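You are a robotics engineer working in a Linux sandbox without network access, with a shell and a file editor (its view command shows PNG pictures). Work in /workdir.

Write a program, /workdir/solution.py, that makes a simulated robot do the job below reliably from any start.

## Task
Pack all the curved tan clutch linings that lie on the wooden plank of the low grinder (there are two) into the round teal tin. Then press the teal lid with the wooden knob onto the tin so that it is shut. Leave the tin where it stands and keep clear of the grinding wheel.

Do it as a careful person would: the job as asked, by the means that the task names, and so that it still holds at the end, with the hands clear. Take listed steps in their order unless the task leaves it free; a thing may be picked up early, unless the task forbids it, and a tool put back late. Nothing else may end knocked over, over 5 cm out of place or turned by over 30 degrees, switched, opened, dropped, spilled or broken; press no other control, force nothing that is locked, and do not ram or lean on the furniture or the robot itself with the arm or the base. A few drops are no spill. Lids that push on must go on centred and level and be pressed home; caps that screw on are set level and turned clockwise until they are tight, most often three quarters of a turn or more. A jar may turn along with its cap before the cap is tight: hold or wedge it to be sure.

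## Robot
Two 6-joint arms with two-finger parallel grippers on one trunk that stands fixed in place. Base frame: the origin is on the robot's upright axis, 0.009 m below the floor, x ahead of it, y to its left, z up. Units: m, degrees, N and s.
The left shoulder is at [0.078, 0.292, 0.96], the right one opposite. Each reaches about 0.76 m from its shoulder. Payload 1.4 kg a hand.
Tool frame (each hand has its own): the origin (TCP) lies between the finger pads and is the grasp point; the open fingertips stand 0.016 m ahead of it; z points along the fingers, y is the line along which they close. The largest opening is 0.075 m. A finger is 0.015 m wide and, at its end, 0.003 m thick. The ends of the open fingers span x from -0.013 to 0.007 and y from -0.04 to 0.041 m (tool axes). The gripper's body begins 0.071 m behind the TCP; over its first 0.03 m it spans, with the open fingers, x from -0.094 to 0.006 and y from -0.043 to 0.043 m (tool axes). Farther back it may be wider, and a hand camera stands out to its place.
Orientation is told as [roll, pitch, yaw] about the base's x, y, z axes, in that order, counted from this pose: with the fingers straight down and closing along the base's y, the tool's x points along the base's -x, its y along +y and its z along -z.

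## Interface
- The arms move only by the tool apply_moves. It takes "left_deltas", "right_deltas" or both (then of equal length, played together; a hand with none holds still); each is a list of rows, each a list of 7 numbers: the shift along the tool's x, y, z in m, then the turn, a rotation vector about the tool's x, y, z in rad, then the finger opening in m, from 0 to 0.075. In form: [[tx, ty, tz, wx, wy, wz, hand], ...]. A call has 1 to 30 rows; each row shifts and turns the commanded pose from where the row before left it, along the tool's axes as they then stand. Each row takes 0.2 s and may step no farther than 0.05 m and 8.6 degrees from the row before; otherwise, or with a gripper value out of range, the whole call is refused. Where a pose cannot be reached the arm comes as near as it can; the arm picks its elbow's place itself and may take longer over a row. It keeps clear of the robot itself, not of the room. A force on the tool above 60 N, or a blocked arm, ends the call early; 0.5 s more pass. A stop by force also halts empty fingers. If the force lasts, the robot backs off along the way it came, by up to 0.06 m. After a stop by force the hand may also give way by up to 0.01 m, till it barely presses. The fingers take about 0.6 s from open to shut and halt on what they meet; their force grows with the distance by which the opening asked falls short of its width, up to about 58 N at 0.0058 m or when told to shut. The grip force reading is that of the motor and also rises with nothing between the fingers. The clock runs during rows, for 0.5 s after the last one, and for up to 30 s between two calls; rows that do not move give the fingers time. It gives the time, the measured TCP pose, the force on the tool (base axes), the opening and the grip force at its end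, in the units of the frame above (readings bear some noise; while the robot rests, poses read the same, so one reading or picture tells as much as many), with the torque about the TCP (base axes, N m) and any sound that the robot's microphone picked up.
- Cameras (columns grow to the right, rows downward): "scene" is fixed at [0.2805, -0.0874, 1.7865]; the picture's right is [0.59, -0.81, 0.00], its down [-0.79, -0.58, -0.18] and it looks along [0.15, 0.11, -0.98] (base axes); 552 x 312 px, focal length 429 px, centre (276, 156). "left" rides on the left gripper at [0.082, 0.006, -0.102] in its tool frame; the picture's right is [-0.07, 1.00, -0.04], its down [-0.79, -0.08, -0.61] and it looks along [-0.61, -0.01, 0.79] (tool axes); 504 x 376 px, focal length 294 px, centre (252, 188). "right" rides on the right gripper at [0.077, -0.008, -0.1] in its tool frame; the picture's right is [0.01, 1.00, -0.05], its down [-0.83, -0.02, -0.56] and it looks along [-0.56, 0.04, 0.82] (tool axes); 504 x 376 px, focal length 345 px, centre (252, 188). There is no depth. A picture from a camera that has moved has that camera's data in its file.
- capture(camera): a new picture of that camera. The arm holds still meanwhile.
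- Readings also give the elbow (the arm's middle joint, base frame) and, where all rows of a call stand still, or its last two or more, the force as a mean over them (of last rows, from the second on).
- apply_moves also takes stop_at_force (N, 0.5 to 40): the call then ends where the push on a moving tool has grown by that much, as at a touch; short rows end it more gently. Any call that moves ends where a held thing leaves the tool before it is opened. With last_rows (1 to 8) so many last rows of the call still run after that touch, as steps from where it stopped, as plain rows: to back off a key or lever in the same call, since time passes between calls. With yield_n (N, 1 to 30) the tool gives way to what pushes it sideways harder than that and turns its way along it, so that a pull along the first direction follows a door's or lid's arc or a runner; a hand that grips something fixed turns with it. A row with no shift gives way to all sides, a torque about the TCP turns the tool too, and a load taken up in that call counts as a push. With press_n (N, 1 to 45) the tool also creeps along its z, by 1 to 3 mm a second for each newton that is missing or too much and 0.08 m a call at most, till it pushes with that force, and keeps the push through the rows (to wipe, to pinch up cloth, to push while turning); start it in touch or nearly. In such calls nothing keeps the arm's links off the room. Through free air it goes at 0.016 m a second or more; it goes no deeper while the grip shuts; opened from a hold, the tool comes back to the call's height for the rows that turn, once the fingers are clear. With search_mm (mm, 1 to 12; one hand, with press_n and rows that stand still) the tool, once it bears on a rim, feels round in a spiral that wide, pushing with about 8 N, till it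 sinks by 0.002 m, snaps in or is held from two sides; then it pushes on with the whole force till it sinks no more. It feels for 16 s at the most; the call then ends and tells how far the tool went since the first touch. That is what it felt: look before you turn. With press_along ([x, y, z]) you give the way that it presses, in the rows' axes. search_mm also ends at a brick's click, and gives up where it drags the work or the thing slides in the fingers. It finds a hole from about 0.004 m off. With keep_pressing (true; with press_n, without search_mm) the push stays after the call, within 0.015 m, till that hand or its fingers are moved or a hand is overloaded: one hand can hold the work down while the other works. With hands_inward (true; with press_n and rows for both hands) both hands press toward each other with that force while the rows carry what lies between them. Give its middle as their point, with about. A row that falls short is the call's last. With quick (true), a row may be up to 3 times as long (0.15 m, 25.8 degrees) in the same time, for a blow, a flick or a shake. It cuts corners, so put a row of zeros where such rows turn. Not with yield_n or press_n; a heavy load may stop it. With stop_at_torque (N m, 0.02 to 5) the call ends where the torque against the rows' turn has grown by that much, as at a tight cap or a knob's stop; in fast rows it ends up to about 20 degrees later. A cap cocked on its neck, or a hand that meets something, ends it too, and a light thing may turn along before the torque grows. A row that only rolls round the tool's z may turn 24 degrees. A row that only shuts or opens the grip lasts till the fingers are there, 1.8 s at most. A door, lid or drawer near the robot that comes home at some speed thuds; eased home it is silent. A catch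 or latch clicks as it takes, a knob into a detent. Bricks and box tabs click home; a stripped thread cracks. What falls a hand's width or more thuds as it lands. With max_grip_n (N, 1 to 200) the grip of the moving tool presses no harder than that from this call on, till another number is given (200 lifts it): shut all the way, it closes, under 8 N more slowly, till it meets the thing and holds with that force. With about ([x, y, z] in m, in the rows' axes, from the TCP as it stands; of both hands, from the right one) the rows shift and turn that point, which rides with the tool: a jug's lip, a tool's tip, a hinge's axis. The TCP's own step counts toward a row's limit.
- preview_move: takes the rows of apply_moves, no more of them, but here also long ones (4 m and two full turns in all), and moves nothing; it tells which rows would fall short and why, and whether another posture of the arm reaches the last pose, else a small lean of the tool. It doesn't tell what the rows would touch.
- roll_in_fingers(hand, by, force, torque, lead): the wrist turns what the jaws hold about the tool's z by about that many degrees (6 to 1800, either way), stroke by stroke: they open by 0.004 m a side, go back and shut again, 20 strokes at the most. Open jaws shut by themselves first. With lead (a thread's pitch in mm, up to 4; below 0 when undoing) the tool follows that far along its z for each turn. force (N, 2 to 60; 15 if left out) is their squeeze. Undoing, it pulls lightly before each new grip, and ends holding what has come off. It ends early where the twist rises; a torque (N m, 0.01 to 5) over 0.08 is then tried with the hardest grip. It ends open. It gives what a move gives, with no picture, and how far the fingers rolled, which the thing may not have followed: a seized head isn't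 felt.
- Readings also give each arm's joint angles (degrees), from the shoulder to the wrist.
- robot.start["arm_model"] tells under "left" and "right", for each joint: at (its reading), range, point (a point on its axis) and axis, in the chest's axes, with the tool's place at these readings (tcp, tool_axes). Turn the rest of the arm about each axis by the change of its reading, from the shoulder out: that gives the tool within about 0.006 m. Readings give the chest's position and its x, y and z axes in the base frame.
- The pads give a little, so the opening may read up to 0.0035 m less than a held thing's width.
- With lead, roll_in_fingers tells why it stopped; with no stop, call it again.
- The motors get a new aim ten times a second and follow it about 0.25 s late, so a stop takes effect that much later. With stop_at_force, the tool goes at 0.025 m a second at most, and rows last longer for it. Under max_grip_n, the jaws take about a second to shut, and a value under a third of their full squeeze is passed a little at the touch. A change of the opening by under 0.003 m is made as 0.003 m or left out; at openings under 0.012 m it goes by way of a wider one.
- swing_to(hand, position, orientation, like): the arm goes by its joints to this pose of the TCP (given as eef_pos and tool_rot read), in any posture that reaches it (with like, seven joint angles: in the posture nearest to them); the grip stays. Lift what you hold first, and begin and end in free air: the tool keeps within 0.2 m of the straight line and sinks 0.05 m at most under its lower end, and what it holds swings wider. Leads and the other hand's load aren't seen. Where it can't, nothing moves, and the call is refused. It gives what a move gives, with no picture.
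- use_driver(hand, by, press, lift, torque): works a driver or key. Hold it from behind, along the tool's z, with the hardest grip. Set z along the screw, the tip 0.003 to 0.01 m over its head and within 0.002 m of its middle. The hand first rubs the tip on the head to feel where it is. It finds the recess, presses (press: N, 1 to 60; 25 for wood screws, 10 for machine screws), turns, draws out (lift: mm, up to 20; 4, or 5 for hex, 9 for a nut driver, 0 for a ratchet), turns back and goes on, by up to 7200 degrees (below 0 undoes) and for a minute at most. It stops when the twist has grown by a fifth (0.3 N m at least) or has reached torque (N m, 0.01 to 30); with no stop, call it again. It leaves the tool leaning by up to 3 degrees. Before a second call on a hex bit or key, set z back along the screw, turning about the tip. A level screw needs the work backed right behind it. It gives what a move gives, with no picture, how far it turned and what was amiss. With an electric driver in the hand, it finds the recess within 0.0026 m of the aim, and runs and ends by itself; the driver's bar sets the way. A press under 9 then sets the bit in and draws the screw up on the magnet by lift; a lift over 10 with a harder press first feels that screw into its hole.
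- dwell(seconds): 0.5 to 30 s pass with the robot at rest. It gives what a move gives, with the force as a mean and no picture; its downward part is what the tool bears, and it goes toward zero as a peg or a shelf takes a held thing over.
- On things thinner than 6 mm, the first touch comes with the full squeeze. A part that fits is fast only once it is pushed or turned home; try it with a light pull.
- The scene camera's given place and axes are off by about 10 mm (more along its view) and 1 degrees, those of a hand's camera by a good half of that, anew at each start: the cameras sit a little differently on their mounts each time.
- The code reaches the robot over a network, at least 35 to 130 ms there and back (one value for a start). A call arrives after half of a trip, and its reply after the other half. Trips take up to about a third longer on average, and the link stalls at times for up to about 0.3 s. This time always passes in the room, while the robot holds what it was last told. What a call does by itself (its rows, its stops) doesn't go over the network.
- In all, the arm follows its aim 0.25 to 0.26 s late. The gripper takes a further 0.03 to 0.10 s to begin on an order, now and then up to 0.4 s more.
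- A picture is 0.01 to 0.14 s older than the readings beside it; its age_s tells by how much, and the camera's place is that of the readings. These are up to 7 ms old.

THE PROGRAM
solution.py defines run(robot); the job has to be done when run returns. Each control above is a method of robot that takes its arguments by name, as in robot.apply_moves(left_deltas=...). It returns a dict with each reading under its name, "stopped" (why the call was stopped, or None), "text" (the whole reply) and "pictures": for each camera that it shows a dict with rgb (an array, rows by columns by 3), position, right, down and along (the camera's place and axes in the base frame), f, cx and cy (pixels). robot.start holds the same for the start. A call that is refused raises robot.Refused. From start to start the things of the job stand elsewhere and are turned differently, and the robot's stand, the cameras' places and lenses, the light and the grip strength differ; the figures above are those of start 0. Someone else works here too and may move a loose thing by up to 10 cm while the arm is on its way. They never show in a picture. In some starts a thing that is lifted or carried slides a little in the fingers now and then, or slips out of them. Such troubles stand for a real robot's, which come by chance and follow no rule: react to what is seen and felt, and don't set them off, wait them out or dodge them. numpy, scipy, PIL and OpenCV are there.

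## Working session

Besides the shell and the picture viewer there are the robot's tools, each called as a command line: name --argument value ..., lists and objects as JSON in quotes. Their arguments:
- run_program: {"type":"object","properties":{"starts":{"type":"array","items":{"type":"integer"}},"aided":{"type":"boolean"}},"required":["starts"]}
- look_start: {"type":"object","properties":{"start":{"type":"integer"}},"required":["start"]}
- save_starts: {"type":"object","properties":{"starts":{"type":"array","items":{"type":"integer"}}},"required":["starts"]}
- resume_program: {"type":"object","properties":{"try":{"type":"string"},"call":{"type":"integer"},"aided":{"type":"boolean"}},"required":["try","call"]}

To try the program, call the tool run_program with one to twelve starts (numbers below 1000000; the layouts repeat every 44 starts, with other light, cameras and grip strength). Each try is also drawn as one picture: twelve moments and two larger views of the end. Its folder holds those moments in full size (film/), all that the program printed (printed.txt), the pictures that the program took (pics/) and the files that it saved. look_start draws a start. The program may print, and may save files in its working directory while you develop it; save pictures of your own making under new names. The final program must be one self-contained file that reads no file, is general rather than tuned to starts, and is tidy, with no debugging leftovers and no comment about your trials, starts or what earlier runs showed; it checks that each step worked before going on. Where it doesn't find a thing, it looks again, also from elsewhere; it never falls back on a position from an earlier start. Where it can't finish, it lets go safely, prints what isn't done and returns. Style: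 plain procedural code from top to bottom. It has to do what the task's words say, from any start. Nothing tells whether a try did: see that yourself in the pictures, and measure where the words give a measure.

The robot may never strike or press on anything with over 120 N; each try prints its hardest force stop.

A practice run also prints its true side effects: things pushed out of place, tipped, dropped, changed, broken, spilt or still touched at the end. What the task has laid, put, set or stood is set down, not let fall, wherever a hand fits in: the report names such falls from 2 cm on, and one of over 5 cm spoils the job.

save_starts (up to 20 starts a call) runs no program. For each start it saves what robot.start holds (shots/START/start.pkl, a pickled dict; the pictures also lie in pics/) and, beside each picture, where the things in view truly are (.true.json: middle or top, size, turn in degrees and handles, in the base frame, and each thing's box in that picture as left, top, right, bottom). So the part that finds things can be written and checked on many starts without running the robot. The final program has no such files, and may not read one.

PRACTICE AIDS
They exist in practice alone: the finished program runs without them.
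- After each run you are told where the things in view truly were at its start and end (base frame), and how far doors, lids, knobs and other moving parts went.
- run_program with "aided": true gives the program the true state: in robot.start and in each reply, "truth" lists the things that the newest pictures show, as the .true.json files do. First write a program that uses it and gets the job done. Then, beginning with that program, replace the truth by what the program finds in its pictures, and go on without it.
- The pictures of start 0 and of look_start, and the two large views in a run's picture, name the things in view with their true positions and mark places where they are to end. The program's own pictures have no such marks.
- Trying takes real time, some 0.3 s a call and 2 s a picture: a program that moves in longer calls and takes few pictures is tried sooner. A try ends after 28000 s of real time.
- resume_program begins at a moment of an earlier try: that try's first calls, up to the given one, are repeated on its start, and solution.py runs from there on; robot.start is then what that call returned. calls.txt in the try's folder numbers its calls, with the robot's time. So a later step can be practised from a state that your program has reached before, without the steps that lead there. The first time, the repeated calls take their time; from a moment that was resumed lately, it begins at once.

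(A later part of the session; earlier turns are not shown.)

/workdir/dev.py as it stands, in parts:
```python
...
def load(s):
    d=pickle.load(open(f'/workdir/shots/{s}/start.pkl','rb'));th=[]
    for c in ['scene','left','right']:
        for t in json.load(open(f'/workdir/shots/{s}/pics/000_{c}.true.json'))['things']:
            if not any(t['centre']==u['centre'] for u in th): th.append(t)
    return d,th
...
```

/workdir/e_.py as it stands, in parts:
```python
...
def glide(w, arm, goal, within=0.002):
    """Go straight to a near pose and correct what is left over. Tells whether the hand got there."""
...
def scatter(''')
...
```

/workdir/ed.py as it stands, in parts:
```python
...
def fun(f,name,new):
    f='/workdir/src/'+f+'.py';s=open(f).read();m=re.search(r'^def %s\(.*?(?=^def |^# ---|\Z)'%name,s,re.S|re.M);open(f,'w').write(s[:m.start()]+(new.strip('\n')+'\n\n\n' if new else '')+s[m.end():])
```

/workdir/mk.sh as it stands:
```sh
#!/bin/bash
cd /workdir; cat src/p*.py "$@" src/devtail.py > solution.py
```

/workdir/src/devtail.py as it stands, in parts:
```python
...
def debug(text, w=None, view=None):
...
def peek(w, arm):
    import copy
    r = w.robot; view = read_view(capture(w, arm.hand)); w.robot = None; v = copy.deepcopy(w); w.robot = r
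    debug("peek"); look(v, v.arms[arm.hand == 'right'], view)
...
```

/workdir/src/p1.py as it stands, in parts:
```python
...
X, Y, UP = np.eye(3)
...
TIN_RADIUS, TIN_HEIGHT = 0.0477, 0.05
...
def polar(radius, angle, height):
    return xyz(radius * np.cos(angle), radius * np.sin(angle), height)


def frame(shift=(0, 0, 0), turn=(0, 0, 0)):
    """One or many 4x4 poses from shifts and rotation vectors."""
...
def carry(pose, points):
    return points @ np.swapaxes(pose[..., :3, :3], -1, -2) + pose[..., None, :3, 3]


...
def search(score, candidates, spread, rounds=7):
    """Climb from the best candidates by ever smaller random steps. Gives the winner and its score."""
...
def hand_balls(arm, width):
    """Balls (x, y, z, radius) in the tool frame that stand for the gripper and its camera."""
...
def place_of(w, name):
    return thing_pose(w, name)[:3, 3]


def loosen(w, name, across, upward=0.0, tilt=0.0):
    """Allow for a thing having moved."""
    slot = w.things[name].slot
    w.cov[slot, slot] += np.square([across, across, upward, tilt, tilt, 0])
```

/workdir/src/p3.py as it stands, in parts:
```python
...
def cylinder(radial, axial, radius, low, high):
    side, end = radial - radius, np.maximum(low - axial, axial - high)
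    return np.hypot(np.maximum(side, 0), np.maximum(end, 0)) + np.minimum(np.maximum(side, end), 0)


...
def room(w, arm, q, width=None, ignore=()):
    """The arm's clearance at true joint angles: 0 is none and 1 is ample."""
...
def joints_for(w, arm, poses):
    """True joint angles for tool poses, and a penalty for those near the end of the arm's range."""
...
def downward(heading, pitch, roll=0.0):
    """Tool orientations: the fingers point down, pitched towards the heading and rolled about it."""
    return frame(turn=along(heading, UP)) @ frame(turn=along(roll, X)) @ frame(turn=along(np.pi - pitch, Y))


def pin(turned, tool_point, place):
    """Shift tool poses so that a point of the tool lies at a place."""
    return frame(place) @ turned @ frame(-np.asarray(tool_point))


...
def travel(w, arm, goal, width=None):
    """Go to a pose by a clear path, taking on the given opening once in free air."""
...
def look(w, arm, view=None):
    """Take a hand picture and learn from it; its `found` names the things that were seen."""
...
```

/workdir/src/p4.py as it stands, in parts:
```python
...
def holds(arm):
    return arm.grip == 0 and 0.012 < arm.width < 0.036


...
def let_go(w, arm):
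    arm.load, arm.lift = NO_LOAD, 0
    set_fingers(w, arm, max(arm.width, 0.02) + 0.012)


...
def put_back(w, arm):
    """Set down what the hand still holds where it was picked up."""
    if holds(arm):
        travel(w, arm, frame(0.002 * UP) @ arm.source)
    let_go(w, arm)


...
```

```bash
cd /workdir && cat src/p3.py
```

```text
# ---------------------------------------------------------------- linings in pictures

def arch(lengthwise, across, sink=0.0):
    """Points of a lining's back, from -1 to 1 each way, with the origin under its middle."""
    angle, radius = np.multiply(lengthwise, LINING_HALF_ARC), LINING_RADIUS - sink
    return xyz(radius * np.sin(angle), np.multiply(across, LINING_WIDTH / 2),
               radius * np.cos(angle) - LINING_RADIUS + LINING_HEIGHT)


def lining_pose(w, spot):
    """A spot is x, y and heading on the plank, in the grinder's frame."""
    return thing_pose(w, "grinder") @ frame(spot * [1, 1, 0], spot * [0, 0, 1])


def add_tan_map(w, view):
    """Brightness and tan colour of each pixel, with the grey wheel as the measure of the colour cast."""
    logs = np.log(view.rgb + 8)
    tint = logs[..., :2] - logs[..., 1:]
    angle = np.linspace(0, 2 * np.pi, 60)
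    face = carry(inv(camera_pose(view, w.x)) @ thing_pose(w, "grinder"),
                 HUB + xyz(-0.013, 0.075 * np.sin(angle), 0.075 * np.cos(angle)))
    usable = in_sight(view, cover(w, view, "grinder"), face) & (sample(view.rgb, project(view, face))[:, 1] < 235)
    if usable.sum() > 8:
        view.arm.grey = np.median(sample(tint, project(view, face))[usable], 0)
    red, yellow = np.moveaxis(tint - view.arm.grey, -1, 0)
    tan = np.clip([(yellow - 0.1) / 0.14, 2 + red / 0.05, 1.5 + (yellow - red) / 0.05], 0, 1).prod(0)
    glare = np.clip((view.rgb[..., 0] / max(view.rgb[..., 0].max(), 230) - 0.88) / 0.06, 0, 1)
    view.tan = np.float32(np.dstack([logs[..., 0], 2 * yellow, np.maximum(tan, 0.6 * glare)]))
    view.depth = cover(w, view)


def lining_evidence(view, seen):
    """For poses in the camera's frame: how much a lining shows there, and what share of it is in sight."""
    border = subdivide(np.array([[-1, -1], [1, -1], [1, 1], [-1, 1], [-1, -1]]), [16, 8, 16, 8])
    middles = (border[1:] + border[:-1]) / 2
    eye = inv(seen)[..., :3, 3]
    points, outward = edge_points([arch(*border.T)], eye)
    deep, inner, outer, beyond = (
        sample(view.tan, project(view, carry(seen, probes))) for probes in
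        (arch(*(middles * [0.88, 0.55]).T), points - 0.001 * outward, points + 0.001 * outward, points + 0.004 * outward))
    step, mottle = (uniform_filter1d(np.nan_to_num(inner - other)[..., :2], 3, -2, mode="wrap") for other in (outer, deep))
    evidence = (0.32 * np.tanh(step[..., 0] / 0.12) + 0.35 * np.tanh(norm(step, axis=-1) / 0.2)
                - 0.2 * np.tanh(norm(mottle, axis=-1) / 0.2) + 0.33 * deep[..., 2] - 0.1 * beyond[..., 2])
    facing = ((arch(*middles.T, -1) - points) * unit(eye[..., None, :] - points)).sum(-1) > 0.15
    visible = facing & in_sight(view, view.depth, carry(seen, points)) & np.isfinite(evidence)
    return np.where(visible, evidence, 0).mean(-1), visible.mean(-1)


def lining_score(w, views, spots):
    poses = lining_pose(w, spots)
    evidence, share = np.sum([lining_evidence(view, inv(camera_pose(view, w.x)) @ poses) for view in views], 0)
    return evidence / (np.maximum(share, 0.6) + 0.3)


def find_linings(w, views, count):
    """Search the whole free end of the plank for up to so many linings."""
    def score(spots):
        spine = carry(lining_pose(w, spots), arch(np.linspace(-0.8, 0.8, 5), 0))
        gaps = distances(w, spine)
        free = np.min([gaps[name].min(1) for name in gaps if name != "plank"], 0) > 0.004
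        outside = norm(spine[:, 2] - place_of(w, "tin"), axis=1) > TIN_RADIUS
        return lining_score(w, views, spots) * free * outside
    w.linings = []
    spots = scatter(40000, [PLANK_LOW[0], PLANK_LOW[1], 0], [0.08, PLANK_HIGH[1], np.pi])
    spots = spots[np.argsort(np.concatenate([score(batch) for batch in np.split(spots, 80)]))[-3000:]]
    for _ in range(count):
        spot, quality = search(score, spots, [0.003, 0.003, 0.1])
        debug(f"lining {spot} {quality:.2f}")  # DEV
        if quality > 0.42:
            w.linings.append(spot)


# ---------------------------------------------------------------- planning

def cylinder(radial, axial, radius, low, high):
    side, end = radial - radius, np.maximum(low - axial, axial - high)
    return np.hypot(np.maximum(side, 0), np.maximum(end, 0)) + np.minimum(np.maximum(side, end), 0)


def box(points, low, high):
    x, y, z = np.moveaxis(np.maximum(low - points, points - high), -1, 0)
    outside = np.sqrt(np.maximum(x, 0) ** 2 + np.maximum(y, 0) ** 2 + np.maximum(z, 0) ** 2)
    return outside + np.minimum(np.maximum(np.maximum(x, y), z), 0)


def distances(w, points):
    """Distance of the points from each solid that stands in the room."""
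    if "grinder" not in w.things:
        return {"grinder": points[..., 2] - w.safe_height}
    local = carry(inv(thing_pose(w, "grinder")), points)
    radial = np.hypot(local[..., 1], local[..., 2] - HUB[2])
    parts = [cylinder(radial, local[..., 0], *part) for part in GRINDER_PARTS]
    gaps = {"grinder": np.min(parts, 0), "plank": box(local, PLANK_LOW, PLANK_HIGH)}
    for name, thing in w.things.items():
        if name != "grinder" and not thing.holder:
            x, y, z = np.moveaxis(carry(inv(thing_pose(w, name)), points), -1, 0)
            radial = np.hypot(x, y)
            if name == "tin":
                gaps[name] = cylinder(radial, z, TIN_RADIUS, -1, TIN_HEIGHT)
            else:
                gaps[name] = np.minimum(cylinder(radial, z, LID_RADIUS, -1, 0.022), cylinder(radial, z, 0.011, 0, LID_HEIGHT))
    if w.linings:
        low, high = arch(-1, -1) - 0.03 * UP, arch(1, 1) * [1, 1, 0] + LINING_HEIGHT * UP
        gaps["lining"] = np.min([box(carry(inv(lining_pose(w, spot)), points), low, high) for spot in w.linings], 0)
    return gaps


def room(w, arm, q, width=None, ignore=()):
    """The arm's clearance at true joint angles: 0 is none and 1 is ample."""
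    balls = np.vstack([hand_balls(arm, arm.width if width is None else width), arm.load])
    centres, radii = body(arm, q, balls)
    margins = dict(MARGINS, plank=(-0.002, np.where(radii < 0.005, 0.001, 0.01)))
    shares = [((gap - radii - arm.doubt - margins[name][0]) / (margins[name][1] - margins[name][0])).min(-1)
              for name, gap in distances(w, centres).items() if name not in ignore]
    if "other arm" not in ignore:
        other, sizes = body(arm.other, true_joints(w, arm.other), ROUGH_HAND)
        large = radii > 0.012
        large[9:20] = True
        apart = norm(centres[..., large, None, :] - other, axis=-1) - sizes - radii[large, None]
        shares.append(apart.min((-1, -2)) / 0.02)
    shares.append((norm(centres[..., :2], axis=-1) - radii - TRUNK_RADIUS).min(-1) / 0.012)
    return -np.log(np.exp(-4 * np.clip(shares, -20, 20)).sum(0)) / 4


def joints_for(w, arm, poses):
    """True joint angles for tool poses, and a penalty for those near the end of the arm's range."""
    q, spare = inverse(arm, poses)
    read = q - joint_error(w, arm, arm.q)
    slack = np.minimum(read - arm.limits[0], arm.limits[1] - read).min(-1)
    stretch = np.interp(spare, [-1, 0.003, 0.02, 0.06], [300, 0.8, 0.3, 0])
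    return q, stretch + np.interp(slack, [-10, 0.03, 0.15], [500, 0.7, 0])


def escape(w, arm, pose, width):
    """Short steps from a tight pose out to free air, as true joint angles."""
    path = [joints_for(w, arm, pose)[0]]
    heading, best = UP, room(w, arm, path[0], width)
    while best < 2.5 and len(path) < 20:
        ways = unit(heading + RANDOM.normal(size=(150, 3)) * 0.7)
        q, strain = joints_for(w, arm, frame(0.007 * ways) @ pose)
        rooms = room(w, arm, q, width) - strain
        pick = np.argmax(np.minimum(rooms, best + 1) + 0.15 * ways @ heading + 0.1 * ways @ UP)
        heading, best, pose = ways[pick], rooms[pick], frame(0.007 * ways[pick]) @ pose
        path.append(q[pick])
    return path


def route(w, arm, goal, width):
    """A clear path to a tool pose, as true joint angles, or None."""
    out, back = escape(w, arm, tool_pose(w, arm), width), escape(w, arm, goal, width)
    a, b = out[-1], back[-1]
    enough = min(2, room(w, arm, np.array([a, b]), width).min() - 0.2)
    def legs(via):
        return np.concatenate([np.linspace(a, via, 12, axis=-2), np.linspace(via, b, 12, axis=-2)], -2)
    def score(via):
        clear = room(w, arm, legs(via).reshape(-1, 6), width).reshape(len(via), -1)
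        length = norm(via - a, axis=1) + norm(via - b, axis=1)
        beyond = np.maximum(arm.limits[0] + 0.2 - via, via - arm.limits[1] + 0.2).clip(0).sum(1)
        return np.minimum(clear.min(1), enough) - 0.2 * length - 3 * beyond
    via = (a + b) / 2
    for spread in (0.2, 0.3, 0.3, 0.2, 0.2, 0.1, 0.1):
        if room(w, arm, legs(via), width).min() >= enough:
            break
        options = np.vstack([via, via + RANDOM.normal(size=(60, 6)) * spread])
        via = options[score(options).argmax()]
    debug(f"route {len(out)} {len(back)} enough {enough:.1f} got {room(w, arm, legs(via), width).min():.1f} ends {room(w, arm, np.array(out), width).min():.1f} {room(w, arm, np.array(back), width).min():.1f}")  # DEV
    return out + [via] + back[::-1] if room(w, arm, legs(via), width).min() >= min(0.7, enough) else None


def downward(heading, pitch, roll=0.0):
    """Tool orientations: the fingers point down, pitched towards the heading and rolled about it."""
    return frame(turn=along(heading, UP)) @ frame(turn=along(roll, X)) @ frame(turn=along(np.pi - pitch, Y))


def pin(turned, tool_point, place):
    """Shift tool poses so that a point of the tool lies at a place."""
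    return frame(place) @ turned @ frame(-np.asarray(tool_point))


# ---------------------------------------------------------------- moving

def take_readings(w, reply):
    for arm in w.arms:
        arm.q = inverse(arm, read_pose(reply, arm.hand))[0]
        arm.width = reply[arm.hand + "_width"]
    w.heard += str(reply.get("heard") or "")


def in_steps(arm, path, pace):
    """Fill in a path of joint angles so that the tool goes no farther than the pace from one to the next."""
    shifts, turns = steps_between(forward(arm, path))
    return subdivide(path, 1 + np.int32(np.maximum(norm(shifts, axis=1), 0.3 * norm(turns, axis=1)) / pace))


def send(w, arm, aims, **options):
    """Command these joint angles, one a row. If they are cut short, the arm is told to stay where it is."""
    shifts, turns = steps_between(forward(arm, in_steps(arm, np.array([arm.aim, *aims]), 0.035)))
    rows = np.column_stack([shifts, turns, np.full(len(turns), arm.grip)]).tolist()
    arm.aim = aims[-1]
    for first in range(0, len(rows), 30):
        reply = w.robot.apply_moves(**{arm.hand + "_deltas": rows[first:first + 30]}, **options)
        take_readings(w, reply)
        if reply.get("heard"): debug(f"HEARD {reply['heard']}")  # DEV
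        if reply["stopped"] or "out of reach" in reply["text"]:
            debug(f"STOPPED {reply['stopped']} {[l for l in reply['text'].splitlines() if 'out of reach' in l]}")  # DEV
            arm.aim = arm.q
            with suppress(w.robot.Refused):
                take_readings(w, w.robot.swing_to(hand=arm.hand, position=reply[arm.hand + "_eef_pos"],
                                                  orientation=reply[arm.hand + "_tool_rot"],
                                                  like=reply[arm.hand + "_joint angles"]))
            return False
    return True


def follow(w, arm, path):
    """Go through true joint angles, slowly where it is tight. The command leads each joint by its friction."""
    path = np.array([true_joints(w, arm), *path])
    rooms = room(w, arm, path)
    paces = np.interp(np.minimum(rooms[:-1], rooms[1:]), [1, 3], [0.008, 0.025])
    read = np.array([arm.q] + [q - joint_error(w, arm, q - path[0] + arm.q) for q in path[1:]])
    leads = arm.lead + lead_for(arm, arm.lift)
    lead, turning, aims, driven = np.clip(arm.aim - arm.q, *leads), arm.q, [], np.zeros(6, bool)
    for target in in_steps(arm, read, paces)[1:]:
        moves = abs(target - turning) > DEAD_BAND
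        arm.rising = np.where(moves, target > turning, arm.rising).astype(int)
        turning = np.where(moves, target, turning)
        lead = np.where(moves, leads[arm.rising, range(6)], lead)
        driven |= moves
        aims.append(target + lead)
    if not send(w, arm, aims):
        return False
    arm.lead[arm.rising[driven], driven] += 0.3 * (read[-1] - arm.q)[driven].clip(-0.012, 0.012)
    arm.lead = arm.lead.clip(along([-2.2, 0.3], FRICTION), along([-0.3, 2.2], FRICTION))
    return True


def glide(w, arm, goal, within=0.002):
    """Go straight to a near pose and correct what is left over. Tells whether the hand got there."""
    for _ in range(4):
        here = tool_pose(w, arm)
        (shift,), (turn,) = steps_between(np.array([here, goal]))
        debug(f"  glide {(goal - here)[:3, 3].round(4) * 1000} {np.degrees(norm(turn)):.1f}")  # DEV
        if max(norm(shift), 0.1 * norm(turn)) < within:
            break
        shares = np.linspace(0, 1, 2 + int(norm(shift) / 0.008))[1:]
        poses = here @ frame(along(shares, shift), along(shares, turn))
        if not follow(w, arm, inverse(arm, poses)[0]) or norm((goal - tool_pose(w, arm))[:3, 3]) > 0.014:
            debug(f"BLOCKED {(goal - tool_pose(w, arm))[:3, 3].round(4) * 1000}")  # DEV
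            return False
    return True


def travel(w, arm, goal, width=None):
    """Go to a pose by a clear path, taking on the given opening once in free air."""
    if width is not None and width != arm.grip:
        out = escape(w, arm, tool_pose(w, arm), arm.width)
        if len(out) > 1 and not follow(w, arm, out):
            return False
        arm.grip = arm.width = width
    path = route(w, arm, goal, arm.width)
    return path is not None and follow(w, arm, path)


def set_fingers(w, arm, width, **options):
    arm.grip = width
    send(w, arm, [arm.aim] * 2, **options)


def rest(w, arm):
    """Draw the hand back in front of its own shoulder."""
    goal = pin(downward(0, 0), [0, 0, 0], arm.point[0] + [0.28, 0, -0.03])
    if norm((tool_pose(w, arm) - goal)[:3, 3]) > 0.04:
        travel(w, arm, goal, OPEN)


# ---------------------------------------------------------------- looking

def capture(w, camera):
    return w.robot.capture(camera=camera)["pictures"][camera]


def look(w, arm, view=None):
    """Take a hand picture and learn from it; its `found` names the things that were seen."""
    view = view or read_view(capture(w, arm.hand))
    for each in w.arms:
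        note_posture(w, each)
    view.arm, view.q, view.slot = arm, arm.q, arm.slots[-1]
    view.arms = [(each, each.q, each.slots[-1], each.width) for each in w.arms]
    before = tool_pose(w, arm)  # DEV
    view.found = {name for name in ("grinder", "tin", "lid") if name in w.things and track(w, view, name)}
    for name in ("lid", "tin", "grinder"):
        if name not in w.things:
            if view.found and discover(w, view, name):
                view.found.add(name)
        elif name not in view.found and track(w, view, name, 0 if name == "grinder" or w.things[name].holder else 0.04):
            debug(f"second search found {name}")  # DEV
            view.found.add(name)
    if not arm.doubt and "tin" in w.things and not together(w, w.x) and track(w, view, "rim"):
        view.found.add("tin")
    if len(view.found) > 1:
        arm.doubt = 0
    if "grinder" in w.things:
        add_tan_map(w, view)
    debug(f"look {arm.hand} {sorted(view.found)} hand shift {(tool_pose(w, arm) - before)[:3, 3].round(4) * 1000}", w, view)  # DEV
    return view


def viewpoint(w, arm, points, elevation, distance, ignore=(), avoid=()):
    """A tool pose whose camera sees the points past its fingers, from about this elevation and distance."""
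    middle = points.mean(0)
    def poses(c):
        return pin(downward(*c.T[:3]), carry(arm.mount, xyz(c.T[3], c.T[4], 1) * c[:, 5:]), middle)
    def score(c):
        camera = poses(c) @ arm.mount
        eye = camera[:, :3, 3]
        x, y, z = np.moveaxis(carry(inv(camera), points), -1, 0)
        inside = np.clip(np.min([arm.field[0] - abs(x / z), arm.field[1] + y / z, -0.05 - y / z], 0) / 0.1, -1, 1)
        rays = points[:, None] + unit(eye[:, None] - points)[:, :, None] * np.arange(0.012, 0.2, 0.014)[:, None]
        gaps = [gap.min(-1) for name, gap in distances(w, rays).items() if name not in ("plank", "lining", *ignore)]
        seen = np.minimum(inside, np.all(np.greater(gaps, 0.004), 0))
        q, strain = joints_for(w, arm, poses(c))
        stale = sum(np.maximum(1 - norm(eye - old, axis=1) / 0.12, 0) for old in avoid)
        return (4 * seen.mean(1) + np.minimum(room(w, arm, q, OPEN), 3) - 3 * strain - stale
                - 3 * abs(np.arcsin(unit(eye - middle)[:, 2]) - elevation) - 6 * abs(c[:, 5] - distance)
                - 0.1 * norm(q - arm.q, axis=1))
    low = [-2.5, -0.5, -0.6, -0.3, -0.4, distance - 0.02]
    high = [2.5, 1.2, 0.6, 0.3, -0.2, distance + 0.12]
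    best = search(score, scatter(1000, low, high), [0.2, 0.15, 0.15, 0.08, 0.04, 0.02], 5)[0]
    return poses(best[None])[0]


def look_around(w, views, wanted):
    """Look from one new place after another until each of the wanted things has been seen twice."""
    eyes, first = [], len(views)
    for arm in (w.arms[0], w.arms[0], w.arms[1]) * 3:
        middle = np.mean([place_of(w, name) for name in w.things], 0)
        around = middle + polar(0.13, np.arange(8)[:, None] * np.pi / 4, [0, 0.1]).reshape(-1, 3)
        rest(w, arm.other)
        travel(w, arm, viewpoint(w, arm, around, 0.8, 0.36, ("grinder", "tin", "lid"), eyes), OPEN)
        views.append(look(w, arm))
        eyes.append(camera_pose(views[-1], w.x)[:3, 3])
        if all(sum(name in view.found for view in views[first:]) > 1 for name in wanted):
            return
    raise Stuck("could not find the " + ", ".join(wanted))


def survey(w):
    """Calibrate both hand cameras, and find the lid, the tin and the grinder."""
    for arm in w.arms:
        rest(w, arm)
        calibrate_mount(arm, [read_view(w.robot.start["pictures"][arm.hand]), read_view(capture(w, arm.hand))])
    place = find_lid(capture(w, "scene"))
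    if place is None:
        raise Stuck("the lid was not found")
    slot = add_unknowns(w, np.zeros((6, 0)), [*place, 0, 0, 0], [0.025, 0.025, 0.05, 0, 0, 0])
    w.things["lid"] = Record(slot=slot, holder=None)
    views = []
    look_around(w, views, ["lid", "tin", "grinder"])
    return views


def look_for_linings(w, views, count):
    """Look over the plank from further places until so many linings are seen on it."""
    grid = xyz(np.linspace(-0.17, -0.03, 5)[:, None], np.linspace(-0.09, 0.09, 6), 0.01).reshape(-1, 3)
    eyes = []
    for arm in (w.arms[1], w.arms[1], w.arms[0], w.arms[1], w.arms[0]):
        points = carry(thing_pose(w, "grinder"), grid)
        points = points[cdist(points, [place_of(w, "tin"), place_of(w, "lid")]).min(1) > 0.06]
        rest(w, arm.other)
        travel(w, arm, viewpoint(w, arm, points, 0.95, 0.27, avoid=eyes), OPEN)
        views.append(look(w, arm))
        eyes.append(camera_pose(views[-1], w.x)[:3, 3])
        views[:] = [view for view in views if view.found and hasattr(view, "tan")]
        if len(eyes) > 1:
            find_linings(w, views, count)
            if len(w.linings) == count:
                return
```

```bash
cd /workdir && cat src/p4.py
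```

```text
# ---------------------------------------------------------------- packing the linings

PINCH = np.array([-0.001, 0, 0.008])  # where the fingertips meet a lining, in the tool frame


def pinch_pose(w, spot, grasp, width):
    """Tool poses for grasps: heading against the lining, pitch, roll, and shift along and across it."""
    heading, pitch, roll, lengthwise, across = grasp.T
    turned = downward(heading, pitch, roll)
    tips = xyz([0.006, 0.006, -0.007, -0.007], np.array([1, -1, 1, -1]) * (width / 2 + 0.002), 0.016)
    height = 0.003 - carry(turned, tips - PINCH)[..., 2].min(-1)
    return lining_pose(w, spot) @ pin(turned, PINCH, xyz(lengthwise, across, height))


def plan_pinch(w, arm, spot, width):
    """The best grasp of a lining with this arm and opening."""
    def score(grasps):
        pose = pinch_pose(w, spot, grasps, width)
        q, strain = joints_for(w, arm, pose)
        above = joints_for(w, arm, frame(0.012 * UP) @ pose)[0]
        clear = np.minimum(room(w, arm, q, width, ["other arm"]), room(w, arm, above, width, ["other arm"]) + 0.2)
        return (np.minimum(clear, 1.3) - strain - 0.6 * np.sin(grasps[:, 0]) ** 2 - 0.1 * grasps[:, 1] ** 2
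                - (grasps[:, 2] * (width + 0.02) / 0.02) ** 4 - (grasps[:, 3] / 0.025) ** 2 - (grasps[:, 4] / 0.01) ** 2)
    grasps = scatter(4000, [-np.pi, -0.5, -0.25, -0.008, 0], [np.pi, 1.4, 0.25, 0.008, 0])
    grasps = grasps[np.argsort(joints_for(w, arm, pinch_pose(w, spot, grasps, width))[1] > 1, kind="stable")[:700]]
    grasp, quality = search(score, grasps, [0.1, 0.1, 0.06, 0.003, 0.001], 6)
    return Record(arm=arm, spot=spot, width=width, grasp=grasp, quality=quality)


def best_of(plans):
    return max(plans, key=lambda plan: plan.quality)


def best_pinch(w, spots):
    return best_of(plan_pinch(w, arm, spot, width) for spot in spots for arm in w.arms for width in (0.032, 0.046))


def swung(spot, end, turn):
    """Where a lining lies once one end (-1 or 1) has been pushed round the foot at its other end."""
    return spot + polar(end * 0.029, spot[2] + turn, turn) - polar(end * 0.029, spot[2], 0)


def push_poses(w, spot, grasp, end, turn):
    """The shut fingers' way: from a start beside the lining's end along that end's arc."""
    touching = grasp * [1, 1, 1, 1, 0] - [0, 0, 0, 0, np.sign(end * turn) * 0.016]
    return np.array([pinch_pose(w, spot, grasp, 0)] + [
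        pinch_pose(w, swung(spot, end, part), touching - [part, 0, 0, 0, 0], 0) for part in np.linspace(0, turn, 5)[1:]])


def plan_push(w, arm, spot, end, turn):
    """The best way for this arm to swing a lining's end round by so much."""
    def score(grasps):
        q, strain = joints_for(w, arm, push_poses(w, spot, grasps, end, turn))
        clear = np.min([room(w, arm, q[0], 0, ["other arm"]), *room(w, arm, q[2::2], 0, ["other arm", "lining"])], 0)
        return np.minimum(clear, 1.3) - strain.max(0) - 0.1 * (grasps[:, 1:3] ** 2).sum(1) - (grasps[:, 4] / 0.06) ** 4
    start = [end * 0.02, -np.sign(end * turn) * 0.025]
    grasps = scatter(4000, [-np.pi, -0.5, -0.7, *start], [np.pi, 1.4, 0.7, *start])
    grasps = grasps[np.argsort(joints_for(w, arm, pinch_pose(w, spot, grasps, 0))[1] > 1, kind="stable")[:500]]
    grasp, quality = search(score, grasps, [0.15, 0.1, 0.1, 0, 0.002], 4)
    return Record(arm=arm, spot=spot, width=0, grasp=grasp, quality=quality, end=end, turn=turn)


def best_push(w, spot):
    """The push that leaves a hemmed-in lining easiest to grasp."""
    linings, plans = w.linings, [Record(quality=-9)]
    for end in (-1, 1):
        for turn in (-1.3, -0.9, -0.5, 0.5, 0.9, 1.3):
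            spots = np.array([swung(spot, end, part) for part in np.linspace(0, turn, 5)[1:]])
            corners = carry(lining_pose(w, spots), arch([-1, -1, 1, 1], [-1, 1, -1, 1]))
            gaps = distances(w, corners)
            if min(gaps["tin"].min(), gaps["lid"].min()) < 0.003 or gaps["plank"].max() > 0.004:
                continue
            plan = best_of(plan_push(w, arm, spot, end, turn) for arm in w.arms)
            if plan.quality > best_of(plans).quality:
                w.linings = [spots[-1]] + [other for other in linings if other is not spot]
                debug(f"push {end} {turn} {plan.arm.hand} {plan.quality:.2f}")  # DEV
                plan.quality = min(plan.quality, best_pinch(w, spots[-1:]).quality) - 0.05 * abs(turn)
                debug(f"  then {plan.quality:.2f}")  # DEV
                w.linings = linings
                plans.append(plan)
    return best_of(plans)


def reach_lining(w, views, plan):
    """Bring the fingertips down beside a lining, unless a look on the way shows that it is no longer there."""
    arm = plan.arm
    def above():
        return frame(0.012 * UP) @ pinch_pose(w, plan.spot, plan.grasp, plan.width)
    def outside():
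        return forward(arm, escape(w, arm, above(), plan.width)[-1])
    rest(w, arm.other)
    for stop in (outside, above):
        if not travel(w, arm, stop(), plan.width):
            return False
        view = look(w, arm)
        views = views + [view]
        spots = plan.spot + RANDOM.normal(size=(400, 3)) * [0.002, 0.002, 0.03]
        evidence, share = lining_evidence(view, inv(camera_pose(view, w.x)) @ lining_pose(w, spots))
        debug(f"close look {evidence.max():.2f} of {share.mean():.2f}")  # DEV
        if evidence.max() < 0.35 * (share.mean() - 0.1):
            return False
        plan.spot[:] = search(lambda s: lining_score(w, views, s), spots, [0.001, 0.001, 0.04], 4)[0]
        debug(f"refined {plan.spot}")  # DEV
    return glide(w, arm, pinch_pose(w, plan.spot, plan.grasp, plan.width))


def push_lining(w, views, plan):
    if reach_lining(w, views, plan):
        poses = push_poses(w, plan.spot, plan.grasp, plan.end, plan.turn)
        plan.spot[:] = swung(plan.spot, plan.end, plan.turn)
        follow(w, plan.arm, inverse(plan.arm, poses[[1, 2, 3, 4]])[0])
        peek(w, plan.arm)  # DEV
        follow(w, plan.arm, inverse(plan.arm, frame(0.008 * UP) @ poses[[3]])[0])


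def holds(arm):
    return arm.grip == 0 and 0.012 < arm.width < 0.036


def pick_lining(w, views, plan):
    arm = plan.arm
    if not reach_lining(w, views, plan):
        return False
    peek(w, arm)  # DEV
    set_fingers(w, arm, 0, max_grip_n=30)
    debug(f"width {arm.width}")  # DEV
    if not holds(arm):
        set_fingers(w, arm, plan.width)
        return False
    squared = swung(plan.spot, -plan.grasp[3] / 0.029, np.arctan(np.tan(plan.grasp[0])))
    back = arch(np.linspace(-0.95, 0.95, 7)[:, None], [-0.8, 0.8], 0.002).reshape(-1, 3)
    arm.source = tool_pose(w, arm)
    arm.load = np.column_stack([carry(inv(arm.source) @ lining_pose(w, squared), back), np.full(len(back), 0.002)])
    w.linings = [spot for spot in w.linings if spot is not plan.spot]
    peek(w, arm)  # DEV
    return True


def let_go(w, arm):
    arm.load, arm.lift = NO_LOAD, 0
    set_fingers(w, arm, max(arm.width, 0.02) + 0.012)


def lay_in_tin(w, arm, floor):
    """Lower the held lining until it is at the given height in the tin. Tells whether it was let go there."""
    lining, balls = arm.load[:, :3], np.vstack([hand_balls(arm, 0.032), arm.load])
    balls = balls[balls[:, 3] < 0.005]
    def poses(c):
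        return pin(downward(*c.T[:3]), lining.mean(0), place_of(w, "tin") + c[..., 3:])
    def score(c):
        q, strain = joints_for(w, arm, poses(c))
        points = carry(poses(c), balls[:, :3]) - place_of(w, "tin")
        wall = cylinder(-norm(points[..., :2], axis=-1), points[..., 2], -TIN_RADIUS, -1, TIN_HEIGHT) - balls[:, 3]
        clear = np.min([wall.min(1) / 0.007, room(w, arm, q, 0.032, ["tin"]),
                        room(w, arm, joints_for(w, arm, raised @ poses(c))[0], 0.032)], 0)
        return (np.minimum(clear, 1.5) - strain - 60 * c[:, 5]
                - 300 * np.maximum(floor - points[..., 2].min(1), 0) - 0.05 * norm(q - arm.q, axis=1))
    raised = frame((TIN_HEIGHT + 0.014 - floor) * UP)
    for _ in range(4):
        options = scatter(2000, [-2.5, -0.3, -0.3, 0, 0, 0.015], [2.5, 0.9, 0.3, 0, 0, 0.035])
        best, quality = search(score, options, [0.15, 0.1, 0.1, 0.003, 0.003, 0.003])
        debug(f"lay {best} {quality:.2f}")  # DEV
        tin = place_of(w, "tin")
        if not holds(arm):
            break
        if travel(w, arm, raised @ poses(best)):
            look(w, arm)
            if (norm(place_of(w, "tin") - tin) < 0.01 and glide(w, arm, raised @ poses(best), 0.003)
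                    and glide(w, arm, poses(best), 0.003) and holds(arm)):
                peek(w, arm)  # DEV
                let_go(w, arm)
                glide(w, arm, raised @ poses(best), 0.01)
                loosen(w, "tin", 0.001)
                return True
    put_back(w, arm)
    return False


def put_back(w, arm):
    """Set down what the hand still holds where it was picked up."""
    if holds(arm):
        travel(w, arm, frame(0.002 * UP) @ arm.source)
    let_go(w, arm)


def tin_fill(w, arm):
    """Look into the tin: the share of its floor that is covered with tan."""
    floor = polar(np.sqrt(np.linspace(0.02, 1, 20))[:, None] * 0.042, np.arange(40) * np.pi / 20, 0.008).reshape(-1, 3)
    travel(w, arm, viewpoint(w, arm, place_of(w, "tin") + floor[-40::5], 1.3, 0.2, ["tin"]), OPEN)
    view = look(w, arm)
    points = carry(inv(camera_pose(view, w.x)), place_of(w, "tin") + floor)
    debug(f"FILL {sample(view.tan, project(view, points), 0)[:, 2].mean():.2f}")  # DEV
    return sample(view.tan, project(view, points), 0)[:, 2].mean()


def pack_linings(w, views):
    for _ in range(10):
        look_for_linings(w, views, 2 - w.packed)
        if not w.linings:
            break
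        pinch = best_pinch(w, w.linings)
        debug(f"pinch {pinch.spot} {pinch.arm.hand} {pinch.width} {pinch.grasp} {pinch.quality:.2f}")  # DEV
        push = best_push(w, pinch.spot) if pinch.quality < 0.6 else pinch
        if push.quality > pinch.quality + 0.1:
            debug(f"PUSH {push.arm.hand} {push.end} {push.turn} {push.grasp} {push.quality:.2f}")  # DEV
            push_lining(w, views, push)
        elif pick_lining(w, views, pinch):
            w.packed += lay_in_tin(w, pinch.arm, 0.007 + 0.006 * w.packed)
            tin_fill(w, pinch.arm)
        if w.packed == 2:
            return
        views = []
    raise Stuck("a lining could not be found or picked up")
```

```bash
cd /workdir && cat src/p5.py src/p9.py src/devtail.py; cat ed.py sh.sh
```

```text
# ---------------------------------------------------------------- shutting the tin

def lid_fit(w):
    """How far the lid is off the tin's axis, how high its lower edge is over the rim, and its tilt."""
    lid = thing_pose(w, "lid")
    offset = lid[:3, 3] - place_of(w, "tin")
    debug(f"  fit {((offset - TIN_HEIGHT * UP) * 1000).round(1)} tilt {np.degrees(lid[:2, 2]).round(1)}")  # DEV
    return norm(offset[:2]), offset[2] - TIN_HEIGHT, norm(lid[:2, 2])


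def lid_is_on(w, depth):
    offset, height, tilt = lid_fit(w)
    return offset < 0.006 and height < depth and tilt < 0.08


def knob_pose(lid, hold):
    """Tool poses that hold a lid: heading, pitch, roll, and the knob's depth in the fingers."""
    return lid @ pin(downward(*hold.T[:3]), xyz(-0.003, 0, hold.T[3]), KNOB_HEIGHT * UP)


def plan_hold(w, arm):
    """The most upright hold on the knob that also reaches the tin; its last number is the turn on the way."""
    def score(holds):
        q, strain = joints_for(w, arm, knob_pose(thing_pose(w, "lid"), holds))
        shut = frame(place_of(w, "tin") + (TIN_HEIGHT + LID_HOME - 0.005) * UP, along(holds[:, 4], UP))
        q_tin, strain_tin = joints_for(w, arm, knob_pose(shut, holds))
        clear = room(w, arm, np.array([q, q_tin]), 0.045, ["other arm", "lid"]).min(0)
        return (np.minimum(clear, 1.8) - strain - strain_tin - abs(holds[:, 1] - 0.15) - (holds[:, 2] / 0.1) ** 2
                - ((holds[:, 3] - 0.005) / 0.005) ** 2 - 0.3 * abs(holds[:, 4]) - 0.5 * abs(q_tin[:, 4] - np.pi / 2))
    hold, quality = search(score, scatter(2000, [-2, 0, 0, 0.005, -0.5], [2, 1.3, 0, 0.008, 0.5]), [0.1, 0.1, 0.02, 0.001, 0.1])
    return Record(arm=arm, hold=hold, quality=quality)


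def take_lid(w, arm, hold):
    """Grip the lid by its knob; from then on its pose rides with the hand."""
    rest(w, arm.other)
    place = place_of(w, "lid")
    if not travel(w, arm, frame(0.03 * UP) @ knob_pose(thing_pose(w, "lid"), hold), 0.045):
        return False
    for _ in range(2):
        if "lid" not in look(w, arm).found or norm(place_of(w, "lid") - place) > 0.02:
            return False
        if not glide(w, arm, knob_pose(thing_pose(w, "lid"), hold)):
            return False
    set_fingers(w, arm, 0, max_grip_n=200)
    debug(f"knob width {arm.width}")  # DEV
    if not holds(arm):
        let_go(w, arm)
        return False
    note_posture(w, arm)
    lid, arm.source = w.things["lid"], tool_pose(w, arm)
    lid.anchor = inv(arm.source)
    rim = carry(lid.anchor @ thing_pose(w, "lid"), polar(LID_RADIUS - 0.003, np.arange(32) * np.pi / 16, 0.004))
    lid.holder, arm.lift, arm.load = arm, LID_WEIGHT, np.column_stack([rim, np.full(len(rim), 0.004)])
    loosen(w, "lid", 0.002, 0.002, 0.04)
    return True


def lid_goal(w, arm, height, short, dip, turn=0.0):
    """The tool pose that holds the lid this high over the rim, this short of the tin's axis, its near edge dipped."""
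    lid, tin = thing_pose(w, "lid"), place_of(w, "tin")
    out = unit((tin - arm.point[0]) * [1, 1, 0])
    tilted = frame(turn=dip * np.cross(out, UP)) @ frame(turn=turn * UP) @ frame(turn=np.cross(lid[:3, 2], UP))
    return pin(tilted, lid[:3, 3], tin + (TIN_HEIGHT + height) * UP - short * out) @ tool_pose(w, arm)


def watch_tin(w, arm, avoid=()):
    """Bring the hand's camera to a side view of the tin."""
    wall = place_of(w, "tin") + polar(0.055, np.arange(8)[:, None] * np.pi / 4, [0, 0.08]).reshape(-1, 3)
    travel(w, arm, viewpoint(w, arm, wall, 0.35, 0.24, ("tin", "lid"), avoid), OPEN)


def see_lid_and_tin(w, arm):
    """Look with both hands until the free one has seen the tin and the held lid."""
    eyes = []
    for _ in range(4):
        if not holds(arm):
            break
        loosen(w, "lid", 0.003, 0.003, 0.05)
        loosen(w, "tin", 0.003)
        look(w, arm)
        view = look(w, arm.other)
        if {"lid", "tin"} <= view.found:
            return True
        eyes.append(camera_pose(view, w.x)[:3, 3])
        watch_tin(w, arm.other, eyes)
    return False


def seat_lid(w, arm, turn):
    """Carry the lid to the tin, hook its near edge over the rim, and lay it level until it sits."""
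    glide(w, arm, frame(0.02 * UP) @ tool_pose(w, arm), 0.012)
    if not (holds(arm) and travel(w, arm, frame(0.01 * UP) @ lid_goal(w, arm, *LID_STROKE[0], turn))):
        return False
    watch_tin(w, arm.other)
    for _ in range(8):
        if not see_lid_and_tin(w, arm):
            break
        lid_fit(w)  # DEV
        stroke = np.array([lid_goal(w, arm, *stage) for stage in LID_STROKE])
        if norm((stroke[0] - tool_pose(w, arm))[:3, 3]) > 0.005:
            glide(w, arm, stroke[0])
            continue
        debug("STROKE")  # DEV
        follow(w, arm, inverse(arm, stroke[1:])[0])
        if see_lid_and_tin(w, arm) and lid_is_on(w, -0.005):
            return True
        glide(w, arm, frame(0.025 * UP) @ tool_pose(w, arm), 0.012)
    return False


def press_lid(w, arm):
    """Press straight down, harder and harder until the lid snaps home, then ease off."""
    loose, start = arm.aim, forward(arm, arm.q)
    def push(force):
        return send(w, arm, np.linspace(arm.aim, loose - lead_for(arm, force), 9)[1:])
    w.heard = ""
    for force in (5, 10, 15, 20, 26, 33, 42):
        if not push(force):
            return
        debug(f"press {force} moved {((forward(arm, arm.q) - start)[:3, 3] * 1000).round(1)} F {LOG[-1][2][arm.hand + '_wrist_force']}")  # DEV
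        if "snap" in w.heard or norm((forward(arm, arm.q) - start)[:2, 3]) > 0.005 + 0.0004 * force:
            break
    push(2)


def release_lid(w, arm):
    """Open the fingers. A lid that has slipped out of them has to be found anew."""
    pose = thing_pose(w, "lid")
    del w.things["lid"]
    if holds(arm):
        slot = add_unknowns(w, np.zeros((6, len(w.x))), [*pose[:3, 3], *np.cross(UP, pose[:3, 2])],
                            [0.003, 0.003, 0.004, 0.06, 0.06, 0])
        w.things["lid"] = Record(slot=slot, holder=None)
    loosen(w, "tin", 0.003)
    let_go(w, arm)
    glide(w, arm, frame(0.03 * UP) @ tool_pose(w, arm), 0.012)


def shut_tin(w):
    for _ in range(6):
        plan = best_of(plan_hold(w, arm) for arm in w.arms)
        arm, seated = plan.arm, lid_is_on(w, -0.005)
        debug(f"hold {arm.hand} {plan.hold} {plan.quality:.2f}")  # DEV
        if take_lid(w, arm, plan.hold):
            if seated or seat_lid(w, arm, plan.hold[4]):
                press_lid(w, arm)
            elif holds(arm):
                travel(w, arm, frame(0.002 * UP) @ arm.source)
            release_lid(w, arm)
        rest(w, arm)
        watch_tin(w, arm.other)
        if not {"lid", "tin"} <= look(w, arm.other).found:
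            look_around(w, [], ["lid", "tin"])
        if lid_is_on(w, LID_HOME + (0.004 if "snap" in w.heard.split("pop")[-1] else -0.0005)):
            return
    raise Stuck("the lid did not go home")


# ---------------------------------------------------------------- the job

def begin(robot):
    left, right = (read_arm(robot.start, hand) for hand in ("left", "right"))
    left.other, right.other = right, left
    lowest = min(robot.start["left_eef_pos"][2], robot.start["right_eef_pos"][2])
    return Record(robot=robot, arms=[left, right], things={}, linings=[], packed=0, heard="",
                  x=np.zeros(0), cov=np.zeros((0, 0)), safe_height=lowest - 0.08)


def run(robot):
    w = begin(robot)
    try:
        pack_linings(w, survey(w))
        shut_tin(w)
        print("Both linings are in the tin and its lid is pressed home.")
    except (Stuck, robot.Refused) as trouble:
        print(f"Not done: {trouble}. {w.packed} of 2 linings are packed and the tin is not shut.")
    for arm in w.arms:
        with suppress(robot.Refused):
            if holds(arm):
                put_back(w, arm)
            rest(w, arm)


import pickle, time, traceback
np.set_printoptions(precision=4, suppress=True, linewidth=200)
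LOG = []; TRACKS = []; T0 = time.time(); CLOCK = [0]; WORLD = []
def debug_track(**k): TRACKS.append(k)
def debug(text, w=None, view=None):
    if view is not None:
        im = np.ascontiguousarray(LOG[-1][2]['pictures'][view.arm.hand]['rgb'][..., ::-1]); C = inv(camera_pose(view, w.x))
        def dot(q, c):
            if abs(q).max() < 2000: cv2.circle(im, tuple((q * 4).round().astype(int).tolist()), 4, c, -1, 8, 2)
        for r in TRACKS:
            text += f" {r['name']}:{r['share']:.2f}/{r['visible'].sum()}/{np.median(abs(r['misses'])):.2f}"
            for q, vis, u in zip(r['pixels'], r['visible'], r['use']): dot(q, (0, 255, 255) if u else (0, 0, 255) if vis else (255, 0, 0))
        TRACKS.clear()
        for s in w.linings:
            for q in project(view, carry(C @ lining_pose(w, s), arch(np.linspace(-1, 1, 7)[:, None], [-1, 1]).reshape(-1, 3))): dot(q, (255, 0, 255))
        for q in project(view, carry(inv(view.arm.mount), view.arm.load[:, :3])): dot(q, (0, 255, 0))
        cv2.imwrite(f"v{len(LOG) - 1:03d}_{view.arm.hand}.jpg", im[::-1, ::-1], [1, 92])
    print(f"[{len(LOG) - 1} t={CLOCK[0]:.0f}] {text}", file=open("dbg.txt", "a"))
def peek(w, arm):
    import copy
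    r = w.robot; view = read_view(capture(w, arm.hand)); w.robot = None; v = copy.deepcopy(w); w.robot = r
    debug("peek"); look(v, v.arms[arm.hand == 'right'], view)
class Rec:
    def __init__(s, r): s.r = r; s.start = r.start; s.Refused = r.Refused; LOG.append(('start', {}, r.start))
    def __getattr__(s, n):
        f = getattr(s.r, n)
        def g(**k):
            o = f(**k); LOG.append((n, k, o)); CLOCK[0] = o.get('t', CLOCK[0]); return o
        return g
real_run = run; real_begin = begin
def begin(r): WORLD.append(real_begin(r)); return WORLD[0]
def run(robot):
    try: real_run(Rec(robot))
    except Exception: print(traceback.format_exc()[-700:])
    finally:
        pickle.dump(LOG, open('log.pkl', 'wb')); debug(f"end real {time.time() - T0:.0f} s")
        WORLD[0].robot = None; pickle.dump(WORLD[0], open('world.pkl', 'wb'))
import re
def sub(f,a,b):
    f='/workdir/src/'+f+'.py';s=open(f).read();assert s.count(a)==1,(f,a,s.count(a));open(f,'w').write(s.replace(a,b))
def fun(f,name,new):
    f='/workdir/src/'+f+'.py';s=open(f).read();m=re.search(r'^def %s\(.*?(?=^def |^# ---|\Z)'%name,s,re.S|re.M);open(f,'w').write(s[:m.start()]+(new.strip('\n')+'\n\n\n' if new else '')+s[m.end():])
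#!/bin/bash
# short log
grep -v "glide\|route\|refined\|  then\|] push" runs/$1/dbg.txt | awk '!(/fit/ && $0==p){print} {p=$0}' | sed "s/hand shift//; s/'//g; s/  */ /g; s/grinder/gr/g" | cut -c1-170
```

```bash
cd /workdir && cat > e.py <<'EOF'
from ed import *
fun('p4','lay_in_tin','''
def lay_in_tin(w, arm, floor):
    """Lower the held lining until it is at the given height in the tin. Tells whether it was let go there."""
    lining, balls = arm.load[:, :3], np.vstack([hand_balls(arm, 0.032), arm.load])
    balls = balls[balls[:, 3] < 0.005]
    def poses(c):
        return pin(downward(*c.T[:3]), lining.mean(0), place_of(w, "tin") + c[..., 3:])
    def score(c):
        q, strain = joints_for(w, arm, poses(c))
        points = carry(poses(c), balls[:, :3]) - place_of(w, "tin")
        wall = cylinder(-norm(points[..., :2], axis=-1), points[..., 2], -TIN_RADIUS, -1, TIN_HEIGHT) - balls[:, 3]
        clear = np.min([wall.min(1) / 0.007, room(w, arm, q, 0.032, ["tin"]),
                        room(w, arm, joints_for(w, arm, raised @ poses(c))[0], 0.032)], 0)
        return (np.minimum(clear, 1.5) + 80 * wall[:, -len(lining):].min(1) - strain - 60 * c[:, 5]
                - 300 * np.maximum(floor - points[..., 2].min(1), 0) - 0.05 * norm(q - arm.q, axis=1))
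    raised = frame((TIN_HEIGHT + 0.014 - floor) * UP)
    for aside in (0, 0, 0.008, -0.008):
        options = scatter(2000, [-2.5, -0.3, -0.3, 0, 0, 0.015], [2.5, 0.9, 0.3, 0, 0, 0.035])
        best, quality = search(score, options, [0.15, 0.1, 0.1, 0.003, 0.003, 0.003])
        debug(f"lay {best} {quality:.2f}")  # DEV
        best[3:] += polar(aside, best[0], 0)
        tin = place_of(w, "tin")
        if not (holds(arm) and travel(w, arm, raised @ poses(best))):
            continue
        look(w, arm)
        if norm(place_of(w, "tin") - tin) > 0.01 or not glide(w, arm, raised @ poses(best), 0.003):
            continue
        laid = glide(w, arm, poses(best), 0.003) and holds(arm)
        if laid:
            peek(w, arm)  # DEV
            let_go(w, arm)
        glide(w, arm, raised @ poses(best), 0.01)
        loosen(w, "tin", 0.001 if laid else 0.005)
        if laid:
            return True
    put_back(w, arm)
    return False
''')
EOF
python3 e.py && ./mk.sh && python3 -c "import solution" && echo ok
```

```text
ok
```

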